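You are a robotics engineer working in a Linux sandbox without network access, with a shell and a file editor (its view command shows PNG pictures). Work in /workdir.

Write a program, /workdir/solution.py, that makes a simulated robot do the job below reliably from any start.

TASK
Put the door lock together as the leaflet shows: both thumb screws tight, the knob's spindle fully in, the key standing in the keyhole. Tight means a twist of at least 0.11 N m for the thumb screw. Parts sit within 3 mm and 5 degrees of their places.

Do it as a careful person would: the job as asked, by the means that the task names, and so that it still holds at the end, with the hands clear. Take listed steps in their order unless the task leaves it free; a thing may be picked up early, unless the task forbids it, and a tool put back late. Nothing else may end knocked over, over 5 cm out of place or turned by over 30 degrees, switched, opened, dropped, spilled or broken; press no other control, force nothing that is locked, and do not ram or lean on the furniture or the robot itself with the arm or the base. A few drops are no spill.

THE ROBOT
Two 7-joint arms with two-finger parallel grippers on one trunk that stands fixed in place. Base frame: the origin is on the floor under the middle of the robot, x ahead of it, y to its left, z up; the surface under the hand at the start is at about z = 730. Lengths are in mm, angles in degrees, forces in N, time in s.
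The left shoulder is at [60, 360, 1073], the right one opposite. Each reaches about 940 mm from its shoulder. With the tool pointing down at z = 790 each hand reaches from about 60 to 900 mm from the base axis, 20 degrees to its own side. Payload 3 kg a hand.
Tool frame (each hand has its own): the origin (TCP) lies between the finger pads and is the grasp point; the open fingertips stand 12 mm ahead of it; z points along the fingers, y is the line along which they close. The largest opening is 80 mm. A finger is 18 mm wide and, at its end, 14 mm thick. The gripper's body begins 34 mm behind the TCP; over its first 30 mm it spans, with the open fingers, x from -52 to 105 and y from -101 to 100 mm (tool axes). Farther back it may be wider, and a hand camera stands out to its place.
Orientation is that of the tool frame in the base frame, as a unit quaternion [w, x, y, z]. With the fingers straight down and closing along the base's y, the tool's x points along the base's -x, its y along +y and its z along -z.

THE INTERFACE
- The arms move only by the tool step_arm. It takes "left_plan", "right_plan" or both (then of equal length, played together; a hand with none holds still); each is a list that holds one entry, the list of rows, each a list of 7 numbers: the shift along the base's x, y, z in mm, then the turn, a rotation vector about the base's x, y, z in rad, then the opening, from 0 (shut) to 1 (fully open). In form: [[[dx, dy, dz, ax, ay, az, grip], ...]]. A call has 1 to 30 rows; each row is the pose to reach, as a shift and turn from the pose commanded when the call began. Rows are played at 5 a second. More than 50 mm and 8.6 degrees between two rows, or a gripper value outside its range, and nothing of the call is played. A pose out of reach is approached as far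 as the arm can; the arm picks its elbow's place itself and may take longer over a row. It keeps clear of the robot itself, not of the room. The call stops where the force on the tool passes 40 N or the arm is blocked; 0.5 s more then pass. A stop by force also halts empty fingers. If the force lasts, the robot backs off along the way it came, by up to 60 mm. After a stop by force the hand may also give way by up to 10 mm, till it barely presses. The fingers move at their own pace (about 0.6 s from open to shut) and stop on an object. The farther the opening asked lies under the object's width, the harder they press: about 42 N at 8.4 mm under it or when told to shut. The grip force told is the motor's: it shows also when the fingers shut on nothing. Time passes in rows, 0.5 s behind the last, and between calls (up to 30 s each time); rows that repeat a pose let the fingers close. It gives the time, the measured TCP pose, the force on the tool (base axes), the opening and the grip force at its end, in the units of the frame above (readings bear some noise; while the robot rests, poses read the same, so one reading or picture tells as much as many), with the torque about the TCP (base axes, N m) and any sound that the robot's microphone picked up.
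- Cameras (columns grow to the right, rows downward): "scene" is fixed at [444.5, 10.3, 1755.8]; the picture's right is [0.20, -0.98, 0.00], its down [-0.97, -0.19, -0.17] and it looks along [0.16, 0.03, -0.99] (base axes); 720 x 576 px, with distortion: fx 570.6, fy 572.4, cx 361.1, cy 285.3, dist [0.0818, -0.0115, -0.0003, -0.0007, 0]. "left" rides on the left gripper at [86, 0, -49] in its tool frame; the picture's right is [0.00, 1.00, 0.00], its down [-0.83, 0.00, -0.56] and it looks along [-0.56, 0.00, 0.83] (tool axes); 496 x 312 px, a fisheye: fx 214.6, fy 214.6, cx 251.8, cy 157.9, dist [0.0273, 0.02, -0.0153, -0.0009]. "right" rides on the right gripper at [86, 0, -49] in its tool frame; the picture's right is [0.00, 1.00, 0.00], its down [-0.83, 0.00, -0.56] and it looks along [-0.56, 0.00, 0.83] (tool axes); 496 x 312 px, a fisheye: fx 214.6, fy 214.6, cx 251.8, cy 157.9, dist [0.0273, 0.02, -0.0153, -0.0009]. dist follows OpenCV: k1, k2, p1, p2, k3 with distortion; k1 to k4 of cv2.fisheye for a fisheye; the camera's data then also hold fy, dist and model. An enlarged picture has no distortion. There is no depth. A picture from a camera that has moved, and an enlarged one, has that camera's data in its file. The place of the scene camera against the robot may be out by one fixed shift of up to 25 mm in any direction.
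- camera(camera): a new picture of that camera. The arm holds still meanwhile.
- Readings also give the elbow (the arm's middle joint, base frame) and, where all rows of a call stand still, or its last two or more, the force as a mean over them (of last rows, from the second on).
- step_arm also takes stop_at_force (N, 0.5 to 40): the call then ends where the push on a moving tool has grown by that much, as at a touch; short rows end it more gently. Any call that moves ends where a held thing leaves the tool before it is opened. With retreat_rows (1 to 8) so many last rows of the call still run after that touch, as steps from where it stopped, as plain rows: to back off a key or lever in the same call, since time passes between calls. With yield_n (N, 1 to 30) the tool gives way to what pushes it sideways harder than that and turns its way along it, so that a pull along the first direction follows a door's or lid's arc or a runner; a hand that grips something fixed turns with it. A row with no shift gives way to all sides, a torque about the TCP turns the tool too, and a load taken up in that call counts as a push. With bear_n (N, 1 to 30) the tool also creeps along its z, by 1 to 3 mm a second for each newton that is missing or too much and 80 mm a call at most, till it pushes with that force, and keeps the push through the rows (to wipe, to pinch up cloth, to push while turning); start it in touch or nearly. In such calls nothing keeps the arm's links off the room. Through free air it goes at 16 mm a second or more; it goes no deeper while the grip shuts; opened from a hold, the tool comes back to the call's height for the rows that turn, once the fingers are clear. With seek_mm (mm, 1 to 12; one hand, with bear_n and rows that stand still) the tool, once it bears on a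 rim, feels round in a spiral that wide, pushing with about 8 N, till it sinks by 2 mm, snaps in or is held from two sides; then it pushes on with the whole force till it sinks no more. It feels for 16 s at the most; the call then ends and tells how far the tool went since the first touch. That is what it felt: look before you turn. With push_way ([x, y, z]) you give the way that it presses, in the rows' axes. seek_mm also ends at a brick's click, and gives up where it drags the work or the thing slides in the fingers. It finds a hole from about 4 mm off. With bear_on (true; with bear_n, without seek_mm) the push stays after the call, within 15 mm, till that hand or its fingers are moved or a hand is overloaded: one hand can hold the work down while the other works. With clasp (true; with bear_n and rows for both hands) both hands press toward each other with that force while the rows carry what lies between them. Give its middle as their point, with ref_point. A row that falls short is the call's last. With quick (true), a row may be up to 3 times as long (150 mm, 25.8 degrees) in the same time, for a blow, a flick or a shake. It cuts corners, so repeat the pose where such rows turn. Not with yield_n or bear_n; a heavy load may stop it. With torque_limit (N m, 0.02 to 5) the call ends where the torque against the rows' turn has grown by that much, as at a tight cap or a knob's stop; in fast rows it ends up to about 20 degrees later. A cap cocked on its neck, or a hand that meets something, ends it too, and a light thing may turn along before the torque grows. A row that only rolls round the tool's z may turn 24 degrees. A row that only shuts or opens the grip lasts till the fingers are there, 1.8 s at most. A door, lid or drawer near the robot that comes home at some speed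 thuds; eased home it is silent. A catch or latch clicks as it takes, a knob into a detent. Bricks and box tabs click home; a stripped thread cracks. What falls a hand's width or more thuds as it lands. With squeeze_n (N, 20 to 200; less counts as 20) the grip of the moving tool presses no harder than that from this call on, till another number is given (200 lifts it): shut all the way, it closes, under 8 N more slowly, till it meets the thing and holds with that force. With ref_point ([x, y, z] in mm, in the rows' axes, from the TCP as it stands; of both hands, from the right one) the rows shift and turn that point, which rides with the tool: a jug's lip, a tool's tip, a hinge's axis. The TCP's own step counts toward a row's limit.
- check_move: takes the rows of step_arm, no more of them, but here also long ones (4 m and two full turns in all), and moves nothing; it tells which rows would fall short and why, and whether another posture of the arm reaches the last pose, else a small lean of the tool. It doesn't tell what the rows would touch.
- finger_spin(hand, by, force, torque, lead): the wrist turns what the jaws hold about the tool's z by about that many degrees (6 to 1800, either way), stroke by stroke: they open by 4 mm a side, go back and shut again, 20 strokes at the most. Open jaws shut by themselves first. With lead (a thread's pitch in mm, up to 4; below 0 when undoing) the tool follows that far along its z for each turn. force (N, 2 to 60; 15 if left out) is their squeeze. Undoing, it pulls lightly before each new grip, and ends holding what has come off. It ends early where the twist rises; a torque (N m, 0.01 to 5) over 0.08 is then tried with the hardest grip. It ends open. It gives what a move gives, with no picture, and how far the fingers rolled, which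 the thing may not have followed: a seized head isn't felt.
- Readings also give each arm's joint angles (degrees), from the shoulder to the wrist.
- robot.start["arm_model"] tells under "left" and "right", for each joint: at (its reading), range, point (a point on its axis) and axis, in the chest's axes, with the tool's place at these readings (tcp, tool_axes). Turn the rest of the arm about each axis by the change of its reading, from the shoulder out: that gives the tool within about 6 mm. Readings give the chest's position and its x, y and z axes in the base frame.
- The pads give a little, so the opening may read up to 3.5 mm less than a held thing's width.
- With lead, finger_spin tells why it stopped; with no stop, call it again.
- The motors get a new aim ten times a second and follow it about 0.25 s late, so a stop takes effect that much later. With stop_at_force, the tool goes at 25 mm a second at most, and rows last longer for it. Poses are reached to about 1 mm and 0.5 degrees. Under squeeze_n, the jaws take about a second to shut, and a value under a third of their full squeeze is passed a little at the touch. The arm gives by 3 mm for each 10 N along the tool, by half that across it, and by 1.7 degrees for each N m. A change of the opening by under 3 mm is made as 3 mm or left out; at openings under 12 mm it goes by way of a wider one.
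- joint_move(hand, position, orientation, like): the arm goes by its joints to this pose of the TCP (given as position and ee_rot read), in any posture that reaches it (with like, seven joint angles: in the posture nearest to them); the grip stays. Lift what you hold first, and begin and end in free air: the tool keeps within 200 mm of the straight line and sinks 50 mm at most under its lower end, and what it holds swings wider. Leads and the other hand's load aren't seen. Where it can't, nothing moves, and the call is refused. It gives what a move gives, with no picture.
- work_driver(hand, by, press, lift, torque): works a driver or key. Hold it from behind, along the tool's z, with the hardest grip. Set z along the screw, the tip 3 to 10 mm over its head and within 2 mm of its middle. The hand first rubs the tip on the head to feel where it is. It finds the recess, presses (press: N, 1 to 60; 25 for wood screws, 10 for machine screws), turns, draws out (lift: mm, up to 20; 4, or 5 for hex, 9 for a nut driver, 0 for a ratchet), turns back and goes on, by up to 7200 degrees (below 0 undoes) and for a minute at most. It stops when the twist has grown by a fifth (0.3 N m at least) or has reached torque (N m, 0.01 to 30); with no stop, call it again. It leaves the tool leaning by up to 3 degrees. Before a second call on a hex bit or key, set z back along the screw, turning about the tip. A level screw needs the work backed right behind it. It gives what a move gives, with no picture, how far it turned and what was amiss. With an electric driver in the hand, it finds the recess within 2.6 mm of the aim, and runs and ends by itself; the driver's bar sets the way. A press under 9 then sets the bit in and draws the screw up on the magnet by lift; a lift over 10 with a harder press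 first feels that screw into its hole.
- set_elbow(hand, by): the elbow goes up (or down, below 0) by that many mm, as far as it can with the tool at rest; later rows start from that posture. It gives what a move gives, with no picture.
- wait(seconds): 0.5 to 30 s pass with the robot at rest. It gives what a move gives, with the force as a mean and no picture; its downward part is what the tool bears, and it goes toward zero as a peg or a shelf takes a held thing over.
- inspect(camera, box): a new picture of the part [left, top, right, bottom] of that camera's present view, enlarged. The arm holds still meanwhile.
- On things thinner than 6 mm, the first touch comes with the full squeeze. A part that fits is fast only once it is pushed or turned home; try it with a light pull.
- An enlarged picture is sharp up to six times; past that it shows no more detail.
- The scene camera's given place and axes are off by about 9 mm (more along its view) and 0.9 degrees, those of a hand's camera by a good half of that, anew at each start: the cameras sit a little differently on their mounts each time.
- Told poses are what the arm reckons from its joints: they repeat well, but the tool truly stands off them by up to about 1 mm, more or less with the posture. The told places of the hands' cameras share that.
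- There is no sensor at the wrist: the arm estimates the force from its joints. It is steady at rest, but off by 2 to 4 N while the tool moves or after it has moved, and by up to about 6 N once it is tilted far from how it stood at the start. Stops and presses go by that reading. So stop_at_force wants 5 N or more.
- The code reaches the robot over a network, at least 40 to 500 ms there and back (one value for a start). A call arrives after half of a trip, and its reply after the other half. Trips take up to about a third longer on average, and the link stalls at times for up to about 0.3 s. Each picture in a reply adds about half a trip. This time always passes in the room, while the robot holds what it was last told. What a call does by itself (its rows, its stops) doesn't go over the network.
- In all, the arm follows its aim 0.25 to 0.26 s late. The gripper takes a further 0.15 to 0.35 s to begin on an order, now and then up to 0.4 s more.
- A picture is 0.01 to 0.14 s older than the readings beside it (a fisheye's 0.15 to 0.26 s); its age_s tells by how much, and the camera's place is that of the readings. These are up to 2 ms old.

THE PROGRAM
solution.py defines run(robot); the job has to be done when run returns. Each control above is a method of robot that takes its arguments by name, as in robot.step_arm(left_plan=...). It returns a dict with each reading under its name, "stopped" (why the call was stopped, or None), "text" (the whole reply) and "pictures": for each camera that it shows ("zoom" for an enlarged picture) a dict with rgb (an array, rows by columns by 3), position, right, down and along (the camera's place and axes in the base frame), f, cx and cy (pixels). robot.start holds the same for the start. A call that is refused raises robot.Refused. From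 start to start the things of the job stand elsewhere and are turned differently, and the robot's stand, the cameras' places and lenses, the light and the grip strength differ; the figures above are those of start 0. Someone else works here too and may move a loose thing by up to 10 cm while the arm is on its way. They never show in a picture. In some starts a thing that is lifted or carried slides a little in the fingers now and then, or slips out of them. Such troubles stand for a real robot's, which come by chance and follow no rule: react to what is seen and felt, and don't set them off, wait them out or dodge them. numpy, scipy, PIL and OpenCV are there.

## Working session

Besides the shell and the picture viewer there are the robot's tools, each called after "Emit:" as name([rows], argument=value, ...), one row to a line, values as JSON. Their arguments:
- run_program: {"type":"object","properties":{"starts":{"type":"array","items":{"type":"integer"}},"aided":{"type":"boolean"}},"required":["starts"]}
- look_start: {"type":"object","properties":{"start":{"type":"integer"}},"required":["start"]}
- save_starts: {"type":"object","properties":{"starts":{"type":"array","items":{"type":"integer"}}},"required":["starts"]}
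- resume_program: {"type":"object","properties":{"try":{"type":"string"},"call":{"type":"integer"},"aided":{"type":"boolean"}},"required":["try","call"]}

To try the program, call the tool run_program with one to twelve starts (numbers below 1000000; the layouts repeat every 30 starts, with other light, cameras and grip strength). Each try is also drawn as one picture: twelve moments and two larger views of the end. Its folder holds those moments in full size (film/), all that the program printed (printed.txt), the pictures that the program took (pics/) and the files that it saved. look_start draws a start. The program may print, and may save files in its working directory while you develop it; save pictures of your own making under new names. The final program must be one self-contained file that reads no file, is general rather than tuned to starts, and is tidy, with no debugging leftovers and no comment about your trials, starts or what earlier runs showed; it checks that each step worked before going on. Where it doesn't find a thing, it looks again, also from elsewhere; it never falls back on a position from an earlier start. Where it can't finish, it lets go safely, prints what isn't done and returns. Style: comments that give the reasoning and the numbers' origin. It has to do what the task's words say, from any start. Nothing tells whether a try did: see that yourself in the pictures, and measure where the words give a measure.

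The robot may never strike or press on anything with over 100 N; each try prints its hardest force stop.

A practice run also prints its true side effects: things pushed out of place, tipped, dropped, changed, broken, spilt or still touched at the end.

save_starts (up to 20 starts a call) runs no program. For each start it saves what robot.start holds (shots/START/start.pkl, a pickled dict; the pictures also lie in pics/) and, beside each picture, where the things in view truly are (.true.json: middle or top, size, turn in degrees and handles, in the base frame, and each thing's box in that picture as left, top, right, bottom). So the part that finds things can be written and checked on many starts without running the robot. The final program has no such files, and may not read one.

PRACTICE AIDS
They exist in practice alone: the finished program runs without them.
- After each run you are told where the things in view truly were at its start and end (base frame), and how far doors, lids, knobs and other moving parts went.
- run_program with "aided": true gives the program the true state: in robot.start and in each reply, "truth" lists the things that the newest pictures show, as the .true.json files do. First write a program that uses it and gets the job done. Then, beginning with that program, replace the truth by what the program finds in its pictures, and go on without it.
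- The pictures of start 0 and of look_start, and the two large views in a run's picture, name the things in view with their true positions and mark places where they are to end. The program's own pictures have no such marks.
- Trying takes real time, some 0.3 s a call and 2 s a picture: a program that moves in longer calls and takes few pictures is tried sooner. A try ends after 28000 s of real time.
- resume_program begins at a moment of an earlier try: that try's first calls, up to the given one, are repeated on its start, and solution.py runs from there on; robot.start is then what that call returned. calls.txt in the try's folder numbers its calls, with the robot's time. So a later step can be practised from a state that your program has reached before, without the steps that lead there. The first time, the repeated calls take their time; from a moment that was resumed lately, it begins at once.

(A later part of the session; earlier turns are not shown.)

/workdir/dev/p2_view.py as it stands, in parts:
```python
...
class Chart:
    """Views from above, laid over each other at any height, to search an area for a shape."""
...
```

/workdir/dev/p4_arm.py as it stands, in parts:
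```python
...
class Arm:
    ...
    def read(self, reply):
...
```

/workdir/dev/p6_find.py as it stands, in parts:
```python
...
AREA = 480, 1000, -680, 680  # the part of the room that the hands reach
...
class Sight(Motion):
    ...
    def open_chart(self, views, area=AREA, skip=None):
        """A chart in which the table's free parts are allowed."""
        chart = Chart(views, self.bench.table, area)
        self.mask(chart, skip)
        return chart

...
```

```bash
cd /workdir && cat dev/p6_find.py
```

```text
# ----------------------------------------------------------------------------
# Getting about, and finding things on the table.
# ----------------------------------------------------------------------------

SURE = 0.42  # the least support that is trusted: chance gives about 0.25, a thing in plain view 0.6 and more
LEVEL = (2, 2, 0.7, 0.3, 0.3, 2)  # how far off a level thing may be where a chart puts it
ASKEW = (3, 3, 5, 6, 6, 2.5)  # and one that may lean on another
# The knob on its side rests on its dome and on the spindle's end.
KNOB_LYING = pose(z=23.1, pitch=70.5) @ pose(z=-57)
# How things usually lie: (pose over the table, how far off that may be). The cover may lean on its holder.
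FLAT = [(pose(), LEVEL)]
USUAL = {"cover": [(pose(z=12), ASKEW), *FLAT], "knob": [*FLAT, (KNOB_LYING, ASKEW)]}
# The holders' places for their parts.
SLOTS = {"screw holder": [("thumb screw", pose(-75, 0, 27)), ("thumb screw", pose(-30, 0, 27)),
                          ("key", pose(15, 0, 6))],
         "lever holder": [("lever", pose(x, -30.3, 20, 90)) for x in (-55, 0, 55)]}
AREA = 480, 1000, -680, 680  # the part of the room that the hands reach


def tumbled(kind):
    """The ways in which a fallen thing comes to rest: low, on a face of its hull that lies under its middle."""
    hull, middle, downs = ConvexHull(kind.shape.points), kind.skin.mean(0), [np.array([0, 0, -1])]
    depths = -(hull.equations @ np.r_[middle, 1])
    for k in np.argsort(depths):
        down = hull.equations[k, :3]
        if depths[k] < 2.5 * depths.min() and (hull.equations @ np.r_[middle + depths[k] * down, 1]).max() < 0.3:
            if len(kind.turns) > 1:
                down = np.array([math.hypot(*down[:2]), 0, down[2]])
            if max(down @ other for other in downs) < 0.88:
                downs.append(down)
                yield kind.shape.resting(-down)


def fill(chart, points, margin, value):
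    """Allows or forbids the chart's cells within margin of the points' hull."""
    mask = np.zeros(chart.allowed.shape, np.uint8)
    hull = cv2.convexHull(np.int32(np.rint((points[:, :2] - chart.origin) / chart.CELL)))
    cv2.fillConvexPoly(mask, hull, 1)
    if margin:
        cv2.polylines(mask, [hull], True, int(margin > 0), 2 * round(abs(margin) / chart.CELL))
    chart.allowed[mask > 0] = value


def patches(chart, look, thinnest):
    """The outlines of the chart's patches of one look, without those under so many cells wide; the largest first."""
    mask = np.uint8(cv2.blur(np.float32(look), (5, 5)) > 70)
    mask = cv2.morphologyEx(mask, cv2.MORPH_OPEN, np.ones((thinnest,) * 2))
    mask = cv2.morphologyEx(mask, cv2.MORPH_CLOSE, np.ones((3, 3)))
    lines = cv2.findContours(mask, cv2.RETR_EXTERNAL, cv2.CHAIN_APPROX_SIMPLE)[0]
    return sorted((np.float32(line * chart.CELL + chart.origin) for line in lines), key=cv2.contourArea, reverse=True)


def table_outline(chart):
    """The hull of the large patches of wood."""
    wood = patches(chart, chart.level(2)[-2], 9)
    return cv2.convexHull(np.vstack([line for line in wood if cv2.contourArea(line) > 0.3 * cv2.contourArea(wood[0])]))


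def find_leaflet(chart, outline):
    """The leaflet stands at the back and faces the robot: its foot is the near side of the paper
    that reaches the far end of the table's outline. If there is none, it stands beyond that."""
    chart.allowed[:] = False
    fill(chart, np.r_[outline[:, 0], outline[:, 0] + (40, 0)], 0, True)
    far = outline[..., 0].max()
    paper = [line for line in patches(chart, chart.level(2)[-1] * chart.allowed, 2) if line[..., 0].max() > far - 30]
    if not paper or cv2.contourArea(paper[0]) < 300:
        return pose(far, 0, chart.table)
    hull = cv2.approxPolyDP(cv2.convexHull(paper[0]), 3, True)[:, 0]
    foot = max(zip(hull, np.roll(hull, -1, 0)), key=lambda side: side[0][1] - side[1][1])
    corner, other = sorted(foot, key=lambda end: end[0])
    run = (other - corner) / norm(other - corner)
    return pose(*(corner + 210 * run), chart.table, wrap(math.degrees(math.atan2(run[1], run[0])) - 90, 180))


def mounting_from(arm, pads, cases, table):
    """The camera's mounting, and the case's pose, that explain these (view, fit) pairs best.
    The fingers, whose place in the tool is known, fix its shift; the case, which has to
    stay where it is when seen from all sides, fixes its turn."""
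    old, case = arm.mounting, cases[0][1].T if cases else np.eye(4)
    # No fit is taken for better than the arm's own reckoning: 0.15 mm between postures.
    sights = [(view, fit, frame, np.linalg.cholesky(np.linalg.inv(
        np.linalg.inv(fit.information + 1e-3 * np.eye(6)) + np.diag(np.repeat(floor, 3) ** 2))).T)
        for group, frame, floor in ((pads, MOUNT, (0.05, 0.03)), (cases, pose(*apply(case, CASE.middle)), (0.15, 0.05)))
        for view, fit in group]

    def lying(x):
        return pose(*case[:2, 3], table) @ nudge(x[6:]) @ pose(yaw=yaw_of(case))

    def misfit(x):
        rows = [x / [4, 4, 7, 0.35, 0.35, 0.35, 50, 50, 2, 0.15, 0.15, 20]]
        for view, fit, frame, root in sights:
            seen = view.told @ old @ inv(view.told @ nudge(x[:6])) @ (np.eye(4) if frame is MOUNT else lying(x))
            rows.append(root @ twist(inv(frame) @ seen @ inv(fit.T) @ frame))
        return np.concatenate(rows)

    x = least_squares(misfit, np.r_[twist(old), np.zeros(6)], loss="soft_l1").x
    return nudge(x[:6]), lying(x)


class Motion:
    """Moves one hand at a time over what stands on the table."""

    def __init__(self, robot):
        self.robot = robot
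        self.arms = [Arm(robot, "left"), Arm(robot, "right")]
        self.bench = Bench(self.arms, 730.0)  # the table's stated height, till the calibration measures it

    def park(self, arm):
        """Out of the other arm's way and out of its pictures."""
        goal = hand_at((470, arm.side * 480, 1060), -arm.side * 60)
        if gap(arm.T, goal, FINGER_POINTS) > 10:
            self.travel(arm, goal)
            if arm.winding() > 60:
                arm.unwind()

    def use(self, arm):
        """Gives this arm the table to itself, in a posture that leaves its joints room."""
        for other in self.arms:
            if not other.load and (other is not arm or arm.winding() > 150):
                self.park(other)

    def travel(self, arm, goal, opening=None):
        """Up, across and down to goal, 18 mm over what is known: that also clears any flat-lying part
        that has been moved. A load follows the ground at that height, so that it would not fall far."""
        points, way = arm.outline(), [arm.T, *arm.between(arm.T, goal, 15)]
        heights = np.array([T[2, 3] + self.bench.depth(np.r_[apply(T, points), arm.wrist(T)], 20, [arm.load]) + 18
                            for T in way])
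        arm.opening = opening or arm.opening
        if not arm.load:
            start, end = (arm.within_reach(raised(T, max(0, heights.max() - T[2, 3]))) for T in (arm.T, goal))
            return arm.reach(start, end, goal)
        heights[[0, -1]] = np.maximum(heights[[0, -1]], (arm.T[2, 3], goal[2, 3]))
        steps = np.arange(len(way))
        heights = (heights - 10 * np.abs(steps[:, None] - steps)).max(1)
        way = [arm.within_reach(raised(T, height - T[2, 3])) for T, height in zip(way, heights)]
        arm.follow(arm.line(way[0], step=30) + way[1:-1:2] + [way[-1], *arm.between(way[-1], goal, 30), goal])


class Sight(Motion):
    """Finds out where things are."""

    def __init__(self, robot):
        super().__init__(robot)
        self.case = None

    def occluders(self, points, skip):
        """What may hide these points of skip: the things about them, and fingers that hold it."""
        holding = [arm for arm in self.arms if skip and arm.load is skip]
        return ([(other.shape, other.T) for other in self.bench.near(points, 90, [skip])] +
                [(FINGER_SHADE, arm.T @ T) for arm in holding for T in finger_poses(arm.width)])

    def locate(self, thing, views, spread, tries=2):
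        """Measures a thing anew; tells whether the views showed it."""
        others = self.occluders(thing.points, thing)
        fit = measure(thing.shape, thing.T, views, spread, others, tries=tries)
        if thing.name in ROUND:
            fit = best_yaw(thing.shape, fit, views, others)
        if fit.support > SURE:
            self.settle(thing, fit.T)
        return fit.support > SURE

    def lock(self):
        """What shows of the lock: the case, till the cover is on."""
        return next((cover for cover in self.bench.all("cover") if cover.seat is not None), self.case)

    def settle(self, thing, T):
        """Notes a thing's pose. What has been put together moves as one."""
        thing.T = T
        if thing is self.lock():
            self.case.T = T if thing is self.case else T @ inv(thing.seat)
            for part in self.bench.things:
                if part.seat is not None:
                    part.T = self.case.T @ part.seat

    def stands(self, arm, point, headings, distance, oblique):
        """For each heading (from the way that the arm points) a free pose whose camera has the point before it."""
        azimuth = arm.roll(pose(*point) @ DOWN)[1]
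        # (lean, where in the picture, how far): from straight above, then more and more from the side.
        ways = [(23, -0.2, 1), (34, 0, 1), (0, -0.2, 1), (0, 0.1, 1.15), (-18, 0.1, 1.3), (-25, 0.1, 1.7)]
        for heading in headings:
            for lean, row, far in ways[2:3] * oblique + ways:
                T = hand_at((0, 0, 0), azimuth + heading, lean)
                T = pose(*(point - apply(T @ MOUNT, far * distance * np.array([0, row, 1])))) @ T
                # 100 mm over the table is above the key, the tallest part.
                if (arm.spare(T) > 5 and T[2, 3] > self.bench.table + 100
                        and self.bench.depth(apply(T, arm.outline()), 25) < -15):
                    yield T
                    break

    def nearer_arm(self, point):
        return min(self.arms, key=lambda arm: norm(point - arm.shoulder))

    def close_views(self, points, count=1, distance=200, arm=None, widest=0.7, oblique=False):
        """Pictures of these points from count sides."""
        middle = (points.min(0) + points.max(0)) / 2
        arm, views = arm or self.nearer_arm(middle), []
        self.use(arm)
        headings = -arm.side * np.array([0, 180, 90, -90, 135, 45])
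        for T in itertools.islice(self.stands(arm, middle, headings, distance, oblique), count):
            self.travel(arm, T, OPEN)
            views += arm.look(points, widest)
        return views

    def survey(self, arm, x):
        """The arm's half of the table from two stands 400 mm above it, the camera looking straight down."""
        self.use(arm)
        views, T = [], hand_at((0, 0, 0), 180, 34.2)
        for y in (420, 140):
            eye = np.array([x, arm.side * y, self.bench.table + 400])
            self.travel(arm, pose(*(eye - apply(T, MOUNT[:3, 3]))) @ T, OPEN)
            views += [arm.window(np.array(middle), 0.33) for middle in itertools.product((-0.3, 0.3), (-0.5, 0.1))]
        arm.wood = np.median(np.vstack([colour(view.tone[::8, ::8]).reshape(-1, 3) for view in views]), 0)
        return views

    def see_fingers(self, arm):
        """A first calibration of the camera on the hand's own fingers; gives the views and their fits."""
        self.travel(arm, hand_at((600, arm.side * 430, 1000), 0))
        shots = []
        for width in (20, 50, 80):
            arm.open_to(width)
            view = arm.own_view(arm.look(apply(arm.T, np.r_[finger_points(width + 8), [(15, 0, -36)]]), 2)[0])
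            view.blockers = []
            solids = [placed(T, solid) for T in finger_poses(arm.width) for solid in FINGER]
            shots.append((view, Shape(grey=[*solids, PALM_SOLID])))
        for spread in ((3.5, 3.5, 7, 0.3, 0.3, 0.3), (1, 1, 1.5, 0.3, 0.3, 0.3)):
            pads = [(view, measure(shape, np.eye(4), [view], spread, frame=MOUNT)) for view, shape in shots]
            arm.mounting = mounting_from(arm, pads, [], 0)[0]
        return shots

    def calibrate(self, arm, shots):
        """Completes the camera's calibration on the case, seen from three sides."""
        views = self.close_views(self.case.points, 3, 215, arm)
        for spread in ((3, 3, 2, 0.5, 0.5, 1.5), (0.8, 0.8, 0.8, 0.4, 0.4, 0.5)):
            pads = [(view, measure(shape, np.eye(4), [view], (1, 1, 1.5, 0.3, 0.3, 0.3), frame=MOUNT))
                    for view, shape in shots]
            cases = [(view, measure(CASE, self.case.T, [view], spread, tries=3)) for view in views]
            cases = [(view, fit) for view, fit in cases if fit.support > SURE]
            if not cases:
                return False
            arm.mounting, self.case.T = mounting_from(arm, pads, cases, self.bench.table)
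        return len(cases) > 1

    def open_chart(self, views, area=AREA, skip=None):
        """A chart in which the table's free parts are allowed."""
        chart = Chart(views, self.bench.table, area)
        self.mask(chart, skip)
        return chart

    def mask(self, chart, skip=None, only=None):
        chart.allowed[:] = False
        fill(chart, self.bench.outline[:, 0], 4, True)
        for thing in self.bench.things:
            if thing is not skip and (only is None or thing.name in only):
                fill(chart, thing.points, 0, False)

    def sightings(self, chart, name, count):
        """(score, pose, spread) of the likeliest places of a thing, the best first. The score adds
        the match in the chart to the share of its edges that the pictures themselves show."""
        shape, found = KINDS[name].shape, []
        for rest, spread in USUAL.get(name, FLAT):
            turns = 0, 1 if name == "knob" and spread is LEVEL else 360  # upright, the knob is round from above
            for match, T in chart.candidates(shape, rest, count, 3 if spread is ASKEW else 1, turns):
                others = self.occluders(apply(T, shape.points), None)
                fit = measure(shape, T, chart.views, spread, others)
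                if spread is ASKEW:
                    fit = measure(shape, fit.T, chart.views, np.multiply(spread, 0.4), others)
                found.append((match + fit.support, fit.T, spread))
        return sorted(found, key=lambda entry: -entry[0])

    def confirm(self, name, sightings, thing=None, sides=1):
        """The pose of that sighting which a close look bears out best, or None."""
        shape, best = KINDS[name].shape, Fit(None, SURE + 0.12, None, 0)
        for _, T, spread in [entry for entry in sightings if entry[0] > 0.65][:4]:
            if best.support < 0.68:
                points = apply(T, shape.points)
                views = self.close_views(np.r_[points - 12, points + 12], sides)
                others = self.occluders(points, thing)
                fit = measure(shape, T, views, np.multiply(spread, 0.7), others, tries=3)
                if spread is ASKEW:
                    fit = measure(shape, fit.T, views, np.multiply(spread, 0.3), others)
                if name in ROUND:
                    fit = best_yaw(shape, fit, views, others, ALL_TURNS)
                best = max(best, fit, key=lambda entry: entry.support)
        return best.T

    def add(self, name, T):
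        self.bench.things.append(Thing(name, T))
        return self.bench.things[-1]

    def find_holder(self, chart, name):
        """Wood on wood shows poorly, so a holder is searched for together with the parts that it carries."""
        shape = joined([(KINDS[name].shape, pose()), *((KINDS[part].shape, slot) for part, slot in SLOTS[name])])
        match, T = chart.candidates(shape, pose(), 1)[0]
        if match < 0.52:  # the holder matches by about 0.7; grain, or the leaflet's foot, by up to 0.5
            raise Trouble(f"the {name} does not show")
        T = measure(shape, T, chart.views, (2, 2, 0.3, 0.1, 0.1, 1)).T
        self.add(name, T)
        for part, slot in SLOTS[name]:
            self.add(part, T @ slot)

    def find_cover_holder(self, chart):
        """It may lie mostly under the cover. What the cover hides then speaks neither for nor against a place."""
        cover = self.bench.all("cover")[0]
        chart.allowed[:] = False
        fill(chart, cover.points, 8, True)
        hidden = chart.allowed.copy()
        self.mask(chart)
        for maps in (chart.level(height) for height in range(2, 20, 4)):
            maps[:, hidden] = maps[:, chart.allowed].mean(1)[:, None]
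        self.mask(chart, cover)
        # Only the holder can keep all of the cover off the table.
        if cover.points[:, 2].min() > self.bench.table + 12:
            chart.allowed[:] = False
            fill(chart, cover.middle[None], 60, True)
        fits = [measure(COVER_HOLDER, T, chart.views, LEVEL, self.occluders(apply(T, COVER_HOLDER.points), None))
                for _, T in chart.candidates(COVER_HOLDER, pose(), 12)]
        self.add("cover holder", max(fits, key=lambda fit: (fit.support - 0.2) * math.sqrt(fit.count)).T)

    def find_case(self, views):
        """Finds the table's edge and the leaflet; gives the likely poses of the case, the best first."""
        chart = Chart(views, self.bench.table, AREA)
        self.bench.things, self.bench.outline = [], table_outline(chart)
        self.add("leaflet", find_leaflet(chart, self.bench.outline))
        # Till the cameras are calibrated, their pictures do not agree; so each is searched alone.
        found = [entry for arm in self.arms for entry in self.sightings(
            self.open_chart([view for view in views if view.arm is arm]), "case", 2)]
        return [T for _, T, _ in sorted(found, key=lambda entry: -entry[0])]

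    def find_parts(self, views):
        """All things but the case, the large and plain ones first, so that they are not taken for small ones."""
        chart = self.open_chart(views)
        score, T, _ = self.sightings(chart, "cover", 3)[0]
        if score < 0.85:  # the cover scores about 1.3; any other place up to 0.75
            raise Trouble("the cover does not show")
        self.add("cover", T)
        for name in SLOTS:
            self.mask(chart)
            self.find_holder(chart, name)
        for name in ("knob", "dead bolt", "latch bolt", "follower", "spring"):
            # A bolt may lie half under the cover.
            self.mask(chart, self.bench.all("cover")[0] if "bolt" in name else None)
            T = self.confirm(name, self.sightings(chart, name, 5))
            if T is not None:
                self.add(name, T)
        self.find_cover_holder(chart)

    def overview(self, point):
        """A chart's worth of pictures of the 170 mm around point, from two sides."""
        ring = np.c_[circle(170, *point[:2]), np.full(20, self.bench.table)]
        area = np.c_[np.mgrid[-3:4, -3:4].reshape(2, -1).T * 55 + point[:2], np.full(49, self.bench.table)]
        views = self.close_views(np.r_[ring, area], 2, 330, widest=0.36)
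        return views, (point[0] - 180, point[0] + 180, point[1] - 180, point[1] + 180)

    def is_twin(self, name, T, thing):
        """Whether what shows at T is another part of that kind: two cannot lie nearer than about their thickness."""
        shape = KINDS[name].shape
        return any(norm(apply(T, shape.middle) - other.middle) < 0.7 * np.ptp(shape.points, axis=0).min()
                   for other in self.bench.all(name) if other is not thing)

    def spots(self, chart, name, thing):
        """Poses at the few different places where the chart shows the thing best, in any lie and at any
        height up to the screw holder's. Places on the other parts, and far from the last one, come later."""
        kind, found, chosen = KINDS[name], [], []
        self.mask(chart, only=["leaflet"])
        rests = [pose(), *(tumbled(kind) if kind.spans else [])]
        known = [other for other in self.bench.things if other not in (thing, self.case)
                 and (other.name == name or (other.kind.grasps and other.seat is None))]
        for rest, height in itertools.product(rests, (0, 9, 22, 36)):
            for match, T in chart.candidates(kind.shape, raised(rest, height), 4, 2):
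                middle = apply(T, kind.shape.middle)
                taken = any(other.depth(middle[None] * [1, 1, 0], 5) > 0 for other in known)
                found.append((match - 0.25 * taken - (norm(middle - thing.middle) / 1500 if thing else 0), middle, T))
        for _, middle, T in sorted(found, key=lambda entry: -entry[0]):
            if len(chosen) < 3 and all(norm((middle - other)[:2]) > 25 for other in chosen):
                chosen.append(middle)
                yield T

    def examine(self, name, T, thing):
        """The best fit of a thing that lies about at T, in whatever way, from three sides."""
        shape, bench = KINDS[name].shape, self.bench
        middle, extent = apply(T, shape.middle), shape.radius + 22
        around = np.array([(x, y, bench.table + z) for x, y in circle(extent, *middle[:2], 8) for z in (0, 35)])
        views = self.close_views(around, 3, max(200, 2.2 * extent), oblique=True)
        others = self.occluders(around, thing)

        def merit(fit):
            points = apply(fit.T, KINDS[name].skin)
            if points[:, 2].min() < bench.table - 3 or self.is_twin(name, fit.T, thing):
                return -1
            # A pose that is mostly hidden has so few edges left that they may fit by chance.
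            if fit.count < 0.35 * sum(len(view.samples(shape, fit.T)[0]) for view in views):
                return -1
            return fit.evidence * (1 if bench.depth(points, 3, [thing]) > -3 else 0.8)  # things do not hover

        if not views:
            return Fit(T, 0, None, 0)
        fits = [measure(shape, start, views, (2, 2, 2, 6, 6, 6), others)
                for start in [T, *(any_poses(shape, views, middle, bench.table, others, 24) if name != "case" else [])]]
        for keep, spread in ((10, (1.5, 1.5, 1.5, 5, 5, 5)), (5, (1, 1, 1, 3, 3, 3))):
            fits = [max(fit, measure(shape, fit.T, views, spread, others), key=merit)
                    for fit in sorted(fits, key=merit)[-keep:]]
        if name in ROUND:
            fits += [best_yaw(shape, fit, views, others, ALL_TURNS) for fit in fits]
        best = max(fits, key=merit)
        if merit(best) <= 0:
            return Fit(T, 0, None, 0)
        # Views from far-apart postures disagree by up to a millimetre, so each is judged after a shift of its own.
        alone = [measure(shape, best.T, [view], (0.4, 0.4, 0.4, 0.2, 0.2, 0.2), others) for view in views]
        support = sum(fit.support * fit.count for fit in alone) / (sum(fit.count for fit in alone) + 1)
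        return Fit(best.T, support, None, best.count)

    def search(self, name, thing=None):
        """Looks for a thing that was not found, or has been moved or dropped: at and near its last
        place, then all over the table from other stands than at first. Gives its pose, or None."""
        def guesses(near):
            rests = near and self.bench.depth(thing.points, 1, [thing]) > -3
            if rests:
                yield thing.T
            views, area = self.overview(thing.middle) if near else (
                [view for arm in self.arms for view in self.survey(arm, 700)], AREA)
            yield from self.spots(Chart(views, self.bench.table, area), name, thing)
            if near and not rests:
                yield thing.T

        best = Fit(None, SURE + 0.08, None, 0)
        for near in (True, False) if thing else (False,):
            for T in guesses(near):
                fit = self.examine(name, T, thing)
                best = fit if fit.support > SURE + 0.08 and fit.evidence > best.evidence else best
                if best.support > 0.6:
                    break
            if best.T is not None:
                return best.T
        return None

    def find_again(self, thing):
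        """Makes sure of a thing's pose after trouble. The lock is heavy, and mostly still where it was."""
        T = self.confirm(thing.name, [(1, thing.T, LEVEL)], thing, 2) if thing is self.lock() else None
        T = self.search(thing.name, thing) if T is None else T
        if T is None:
            raise Stuck(f"the {thing.name} cannot be found")
        # An upright key stands in a keyhole, which hides the bit; and the bow is the same from both sides.
        if thing.name == "key" and tilt_of(T) < 15 and abs(wrap(yaw_of(T) - yaw_of(thing.T))) > 90:
            T = T @ pose(yaw=180)
        self.settle(thing, T)
```

```bash
cd /workdir && cp -r dev dev_bak12 && python3 - <<'E'
import re
p='dev/p6_find.py'
s=open(p).read()
s=s.replace('''    def open_chart(self, views, area=AREA, skip=None):
        """A chart in which the table's free parts are allowed."""
        chart = Chart(views, self.bench.table, area)
        self.mask(chart, skip)
        return chart

    def mask(self, chart, skip=None, only=None):
''','''    def open_chart(self, views):
        chart = Chart(views, self.bench.table, AREA)
        self.mask(chart)
        return chart

    def mask(self, chart, skip=None, only=None):
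        """Allows the parts of the table that no known thing (but skip; of those named in only) takes up."""
''')
open(p,'w').write(s)
E
cat dev/t53.py; cat dev/p8_job.py
```

```text
# first search on all recorded surveys, at several exposures: t53.py part gain...
exec(open("/workdir/dev/t51.py").read().split("\nif __name__")[0])
GAIN=[1.0]
_init=View.__init__
def init(s,p,arm):
    if GAIN[0]!=1: p=dict(p,rgb=np.uint8(np.clip(p['rgb']*GAIN[0],0,255)))
    _init(s,p,arm)
View.__init__=init
def distinct():
    seen={}
    for d in dataset(): seen.setdefault(d.split('start')[1],d)
    return list(seen.values())
def err(name,T,TT):
    c=[t for t in TT if t.name==name]
    return min(norm((apply(T,KINDS[name].shape.middle)-t.middle)[:2]) for t in c) if c else -1
def judge(S,V,TT):
    notes=[]
    def confirm(name,sightings,thing=None,sides=1):
        ok=[k for k,(s,T,_) in enumerate(sightings) if 0<=err(name,T,TT)<8]
        if not ok: notes.append(f'{name}:MISSED'); return None
        if ok[0]>0 or sightings[ok[0]][0]<0.8: notes.append(f'{name}:rank{ok[0]}/{sightings[ok[0]][0]:.2f}')
        return sightings[ok[0]][1]
    S.confirm=confirm; S.find_parts(V)
    for t in S.bench.things:
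        e=err(t.name,t.T,TT)
        if e>(40 if t.name=='leaflet' else 7): notes.append(f'{t.name}:OFF{e:.0f}')
    ins=min(S.bench.inset(t.middle[None]) for t in TT if t.name!='leaflet')
    if ins<5: notes.append(f'outline{ins:.0f}')
    return notes
if __name__=='__main__':
    part=int(sys.argv[1]); only=os.environ.get('ONLY','').split()
    for g in map(float,sys.argv[2:]):
        for d in [d for d in distinct() if not only or d.split('start')[1] in only][part::2]:
            GAIN[0]=1; S,V,P=replay(d,int(d.split('start')[1])); mean=np.mean([v.rgb.mean() for v in V])
            if mean>155 and g!=1: continue
            GAIN[0]=g; t0=time.time()
            try:
                S,V,n,TT=prepared(d); notes=judge(S,V,TT)
            except Exception as e: notes=['EXC '+repr(e)]
            print(g,n,n%30,' '.join(notes),f'[{time.time()-t0:.0f}s]',flush=True)
# ----------------------------------------------------------------------------
# The job.
# ----------------------------------------------------------------------------

# A screw meets its thread with the tip 18.8 mm up, and is home at 14.5 mm. The thread is M5 x 0.8.
THREAD, HOME, PITCH = 18.8, 14.5, 0.8
# N m: a fifth over the 0.11 asked for; or only just over it, should the pads slip on the head before that.
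TIGHT, JUST_TIGHT = 0.13, 0.115
# The leaflet's steps: each part with its seat in the case's frame.
STEPS = [("dead bolt", pose(27.7, -13, FLOOR)), *(("lever", pose(*PIVOT, FLOOR + 2.85 * k)) for k in (1, 2, 3)),
         ("latch bolt", pose(52.3, 34.1, FLOOR)), ("follower", pose(*HUB, FLOOR)), ("spring", pose(*SPRING_PIN, FLOOR)),
         ("cover", pose(z=RIM)), *(("thumb screw", pose(*at, THREAD - 0.5)) for at in BOSSES),
         ("knob", pose(*HUB, 6.1)), ("key", pose(*KEYHOLE, FLOOR))]
INSIDE, ON_TOP = range(0, 7), range(3, 7)  # the steps under the cover; those of them whose parts stay in sight


class Job(Hands):
    """The leaflet's steps in their order, each repeated till it is seen to be done."""

    def __init__(self, robot):
        super().__init__(robot)
        self.fitted = {}  # the number of each step that is done, and its part
        self.attempt = 0  # how often the present step has been tried before
        self.place = None  # where the case was put for the work

    def persist(self, step, *arguments):
        """Repeats a step till it tells that it is done; after trouble, finds out how things stand first."""
        troubled, last, self.bench.unrest = False, "it does not come right", 0
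        for self.attempt in range(15):
            try:
                if troubled:
                    self.recover()
                troubled = False
                if step(*arguments):
                    return
            except (Trouble, IndexError, ValueError) as trouble:  # the last two: nothing at all found in a picture
                self.bench.unrest += 2 * (self.attempt > 0)
                troubled, last = True, trouble
                print(f"Trying again: {trouble}.")
        raise Stuck(last)

    def put_away(self, arm):
        """Sets the load down on a free place near by."""
        thing = arm.load
        self.use(arm)
        arm.reach(raised(arm.T, max(0, self.bench.depth(thing.points, 2, [thing]) + 8)), step=5)
        held = Move(0, arm, Grasp(inv(arm.hold), arm.gripped + 1), 0)
        stands = thing.kind.lies is None
        move = (stands and self.bench.detour(thing, [held], thing.middle)) or self.bench.righting(thing, [held])
        if not move:
            raise Stuck(f"there is no place to set the {thing.name} down")
        if self.shows_in_hand(arm):
            return self.set_down(move)
        # It has turned in the fingers and may hang down: so it is carried high, and lowered till it touches.
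        goal, high = move.goal @ move.grasp.T, self.bench.table + 110 + thing.shape.radius
        arm.reach(*(arm.within_reach(raised(T, high - T[2, 3])) for T in (arm.T, goal)))
        arm.lower(goal, 5)
        self.let_go(arm, arm.gripped, 4)

    def recover(self):
        """Empties the hands, then makes sure of the thing in work and of the lock."""
        for arm in sorted(self.arms, key=Arm.holds):
            if arm.holds():
                self.put_away(arm)
            elif arm.T[2, 3] < self.bench.table + 330:  # low enough to have its fingers around something
                arm.load = None
                arm.open_to(max(arm.width + 5, arm.opening))
                arm.go(raised(arm.T, 40), step=8)
            arm.load = None
        if self.subject:
            for thing in dict.fromkeys([self.lock(), self.subject]):
                self.find_again(thing)

    def get_bearings(self):
        """Calibrates both cameras and finds the things; a further go looks from other stands."""
        self.case, self.bench.things, shots, views = None, [], {}, []
        for arm in self.arms:
            self.use(arm)
            shots[arm] = self.see_fingers(arm)
            views += self.survey(arm, (650, 700, 610)[self.attempt % 3])
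        self.case, heights = self.add("case", self.find_case(views)[0]), []
        for arm in self.arms[::-1]:
            if not self.calibrate(arm, shots[arm]):
                raise Trouble("the case does not show from near by")
            heights.append(self.case.T[2, 3])
        self.bench.table = float(np.mean(heights))
        self.find_parts(views)
        return True

    def set_aside(self, thing, place):
        """Takes a loose part off another, or out of the room that the work at place needs."""
        bench = self.bench
        bench.reserved = Thing("workplace", place)
        move = bench.detour(thing, bench.takes(thing), thing.middle) or bench.righting(thing, bench.takes(thing))
        bench.reserved = None
        if not move:
            raise Stuck(f"there is no place to set the {thing.name} aside")
        self.take(thing, move)
        self.set_down(move)

    def find_missing(self):
        """Searches again for a part that the first look missed; it may lie under the cover."""
        missing = [name for name in LOOSE if not self.bench.all(name)]
        if missing:
            T = self.search(missing[0])
            if T is None:
                self.set_aside(self.bench.all("cover")[0], self.bench.all("cover")[0].T)
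                T = self.search(missing[0])
            if T is None:
                raise Stuck(f"the {missing[0]} cannot be found")
            self.add(missing[0], T)
        return len(missing) < 2

    def make_room(self):
        """Takes the cover off any part that it lies on, and brings the case where both hands reach all of it."""
        bench, case, cover = self.bench, self.case, self.bench.all("cover")[0]
        place, blocking = bench.workplace(case)
        if place is None:
            raise Stuck("there is no room to work")
        loose = [thing for thing in bench.things if thing.name in LOOSE and thing is not cover]
        if any(cover.depth(thing.points, 0) > 0 for thing in loose):
            blocking = [cover]
        if blocking:
            self.set_aside(blocking[0], place)
            return False
        if place is not case.T:
            move = bench.cheapest(case, bench.takes(case)[:10], [place], [0])
            if not move:
                raise Trouble("the case cannot be brought to its place")
            self.take(case, move)
            self.set_down(move)
            self.check_lock(move.arm, (2, 2, 1, 0.15, 0.15, 1))
        self.place = case.T
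        return True

    def sits(self, thing, seat):
        """Whether a part is well within the 3 mm and 5 degrees allowed; if so, it is noted as part of the lock."""
        off = twist(inv(self.case.T @ seat) @ thing.T)
        off[5] *= len(thing.kind.turns) == 1  # a round part's yaw does not show
        # No part can sink under its seat: what reads so is the picture's error along the line of sight.
        lean = 5 if thing.name == "key" else 3.5  # the key is free to lean in its hole
        if norm(off[:2]) < 2 and -3 < off[2] < 2 and norm(off[3:]) < lean and abs(off[5]) < 3:
            thing.seat = seat @ pose(*off[:2], 0, off[5])
            thing.T = self.case.T @ thing.seat
        return thing.seat is not None

    def install(self, name, seat):
        """One go at a step: the part into its seat, or else to a place where it can be taken better."""
        if self.lock() is self.case and gap(self.case.T, self.place, self.case.kind.keys) > 25:  # someone has moved it
            self.make_room()
            return False
        bench, goals = self.bench, [self.case.T @ seat @ pose(yaw=turn) for turn in KINDS[name].turns]
        loose = [thing for thing in bench.all(name) if thing.seat is None]
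        if any(self.sits(thing, seat) for thing in loose):
            return True
        # A part that has ended up on the lock comes first: it is in the way of the others.
        loose = [thing for thing in loose if bench.covers(self.case, self.case.T, [thing])] or loose
        routes = [route for route in ((*bench.route(thing, goals), thing) for thing in loose) if route[0]]
        if not routes:
            raise Stuck(f"no hand can bring the {name} to its place")
        move, final, thing = min(routes, key=lambda route: route[0].cost + 5 * (not route[1]))
        arm = move.arm
        self.take(thing, move)
        if not final:
            if move.goal is None:
                self.offer(arm)
            else:
                self.set_down(move)
            return False
        if name == "knob":  # only now does it show how the spindle is turned
            self.check_spindle(arm)
            move = bench.cheapest(thing, [Move(0, arm, Grasp(inv(arm.hold), move.grasp.width), 0)], goals, [0])
            if not move:
                raise Trouble("the knob cannot be put in as it is held")
        seat = inv(self.case.T) @ move.goal
        self.insert(move, seat)
        self.let_go(arm, move.grasp.width)
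        self.check_lock(arm, (0.6, 0.6, 0.5, 0.1, 0.1, 0.5))
        thing.T = self.case.T @ seat
        if not self.locate(thing, arm.look(np.r_[thing.points - 3, thing.points + 3]), (1, 1, 1, 1, 1, 3), 3):
            raise Trouble(f"the {name} does not show in its seat")
        return self.sits(thing, seat)

    def screw_height(self, arm, screw):
        """Measures how high a screw stands in its hole, from the hand above it."""
        self.check_lock(arm, (2, 2, 0.5, 0.1, 0.1, 1.5))
        views = arm.look(np.r_[screw.points - 4, screw.points + 4])
        fit = measure(SCREW, screw.T, views, (0.2, 0.2, 2.5, 0.3, 0.3, 0.1), self.occluders(screw.points, screw))
        if fit.support < SURE:
            screw.seat = None
            raise Stuck("a thumb screw has left its hole")
        screw.seat = pose(*screw.seat[:2, 3], (inv(self.case.T) @ fit.T)[2, 3])
        screw.T = self.case.T @ screw.seat
        return screw.seat[2, 3]

    def tighten(self, screw):
        """One go at turning a screw home: done when the wrist has felt the twist and the head is seen to be down."""
        self.subject = screw
        moves = [move for move in self.bench.takes(screw) if not move.grasp.leans]
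        if not moves:
            raise Stuck("no hand can reach a thumb screw")
        move = min(moves, key=lambda move: move.cost + abs(move.arm.roll(screw.T @ move.grasp.T)[0]) / 60
                   + norm(move.arm.T[:3, 3] - screw.middle) / 200)
        arm = move.arm
        self.use(arm)
        self.travel(arm, raised(screw.T @ move.grasp.T, 30), 26)
        upright = hand_at((0, 0, 0), lean_and_heading(arm.T)[1])
        height = self.screw_height(arm, screw)
        goal = self.trim(arm, pose(*apply(screw.T, move.grasp.T[:3, 3])) @ upright, np.zeros((1, 3)))
        arm.go(raised(goal, 30))
        if arm.lower(goal, 5) > 2:
            raise Trouble("the fingers met something on the way down to a thumb screw")
        # A turn more than it should take; no more, since slipping pads climb off the head.
        left, stopped = 360 * (max(0, height - HOME) / PITCH + 1), None
        while left > 30 and not stopped:
            arm.call("finger_spin", hand=arm.name, by=float(min(left, 900)), lead=PITCH,
                     torque=TIGHT if self.attempt < 4 else JUST_TIGHT)
            left -= max(arm.reply["fingers rolled"], 90)
            stopped = arm.reply["stopped"]
        felt = "torque asked for" in str(stopped)
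        arm.opening = max(arm.width, 24)
        self.rise(arm)
        height = self.screw_height(arm, screw)
        return felt and height < HOME + 1.2

    def carry_out(self, step):
        name, seat = STEPS[step]
        self.persist(self.install, name, seat)
        part = next(thing for thing in self.bench.all(name)
                    if thing.seat is not None and thing not in self.fitted.values())
        if name == "thumb screw":
            self.persist(self.tighten, part)
        self.fitted[step] = part

    def complete(self, steps):
        for step in steps:
            if step not in self.fitted:
                self.carry_out(step)

    def review(self, steps):
        """Looks the lock over from two sides, since one step may have shifted another's part.
        Where a part shows better somewhere off its seat, or not at all, its step is open again."""
        lock = self.subject = self.lock()
        parts = {step: self.fitted[step] for step in steps if step in self.fitted}
        views = self.close_views(np.vstack([thing.points for thing in (lock, *parts.values())]), 2, 220, widest=0.46)
        if not self.locate(lock, views, LEVEL):
            raise Trouble("the lock is not where it was")
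        for step, part in parts.items():
            others = self.occluders(part.points, part)
            there, off = (measure(part.shape, part.T, views, spread, others, tries=3)
                          for spread in ((0.6, 0.6, 0.4, 0.4, 0.4, 0.8), (3, 3, 0.5, 0.4, 0.4, 5)))
            if part.name in ROUND:
                off = best_yaw(part.shape, off, views, others, ALL_TURNS)
            shifted = gap(off.T, part.T, part.kind.skin) > 2.5 and off.support > there.support + 0.08
            if shifted or max(there.support, off.support) < 0.8 * SURE:
                print(f"The {part.name} seems to be off its seat.")
                part.seat, self.subject = None, self.fitted.pop(step)
                self.find_again(part)
        return True

    def assemble(self):
        self.complete(INSIDE)
        self.persist(self.review, ON_TOP)
        self.complete(range(len(STEPS)))

    def run(self):
        for step in (self.get_bearings, self.find_missing, self.make_room):
            self.persist(step)
        self.assemble()

    def withdraw(self):
        """Lets go of what is still held, as low as it will go, and takes both hands away."""
        for arm in self.arms:
            try:
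                if arm.holds():
                    arm.lower(raised(arm.T, self.bench.table - arm.T[2, 3]), 4)
                    self.let_go(arm, arm.width, 4)
                arm.load = None
                self.park(arm)
            except Trouble as trouble:
                print(f"While withdrawing: {trouble}.")


def run(robot):
    job = Job(robot)
    try:
        job.run()
        print("The lock is put together.")
    except Stuck as reason:
        left = [name for step, (name, _) in enumerate(STEPS) if step not in job.fitted]
        print(f"Stopped, because {reason}. Not done: {', '.join(left) or 'the last look at the lock'}.")
    finally:
        job.withdraw()
```

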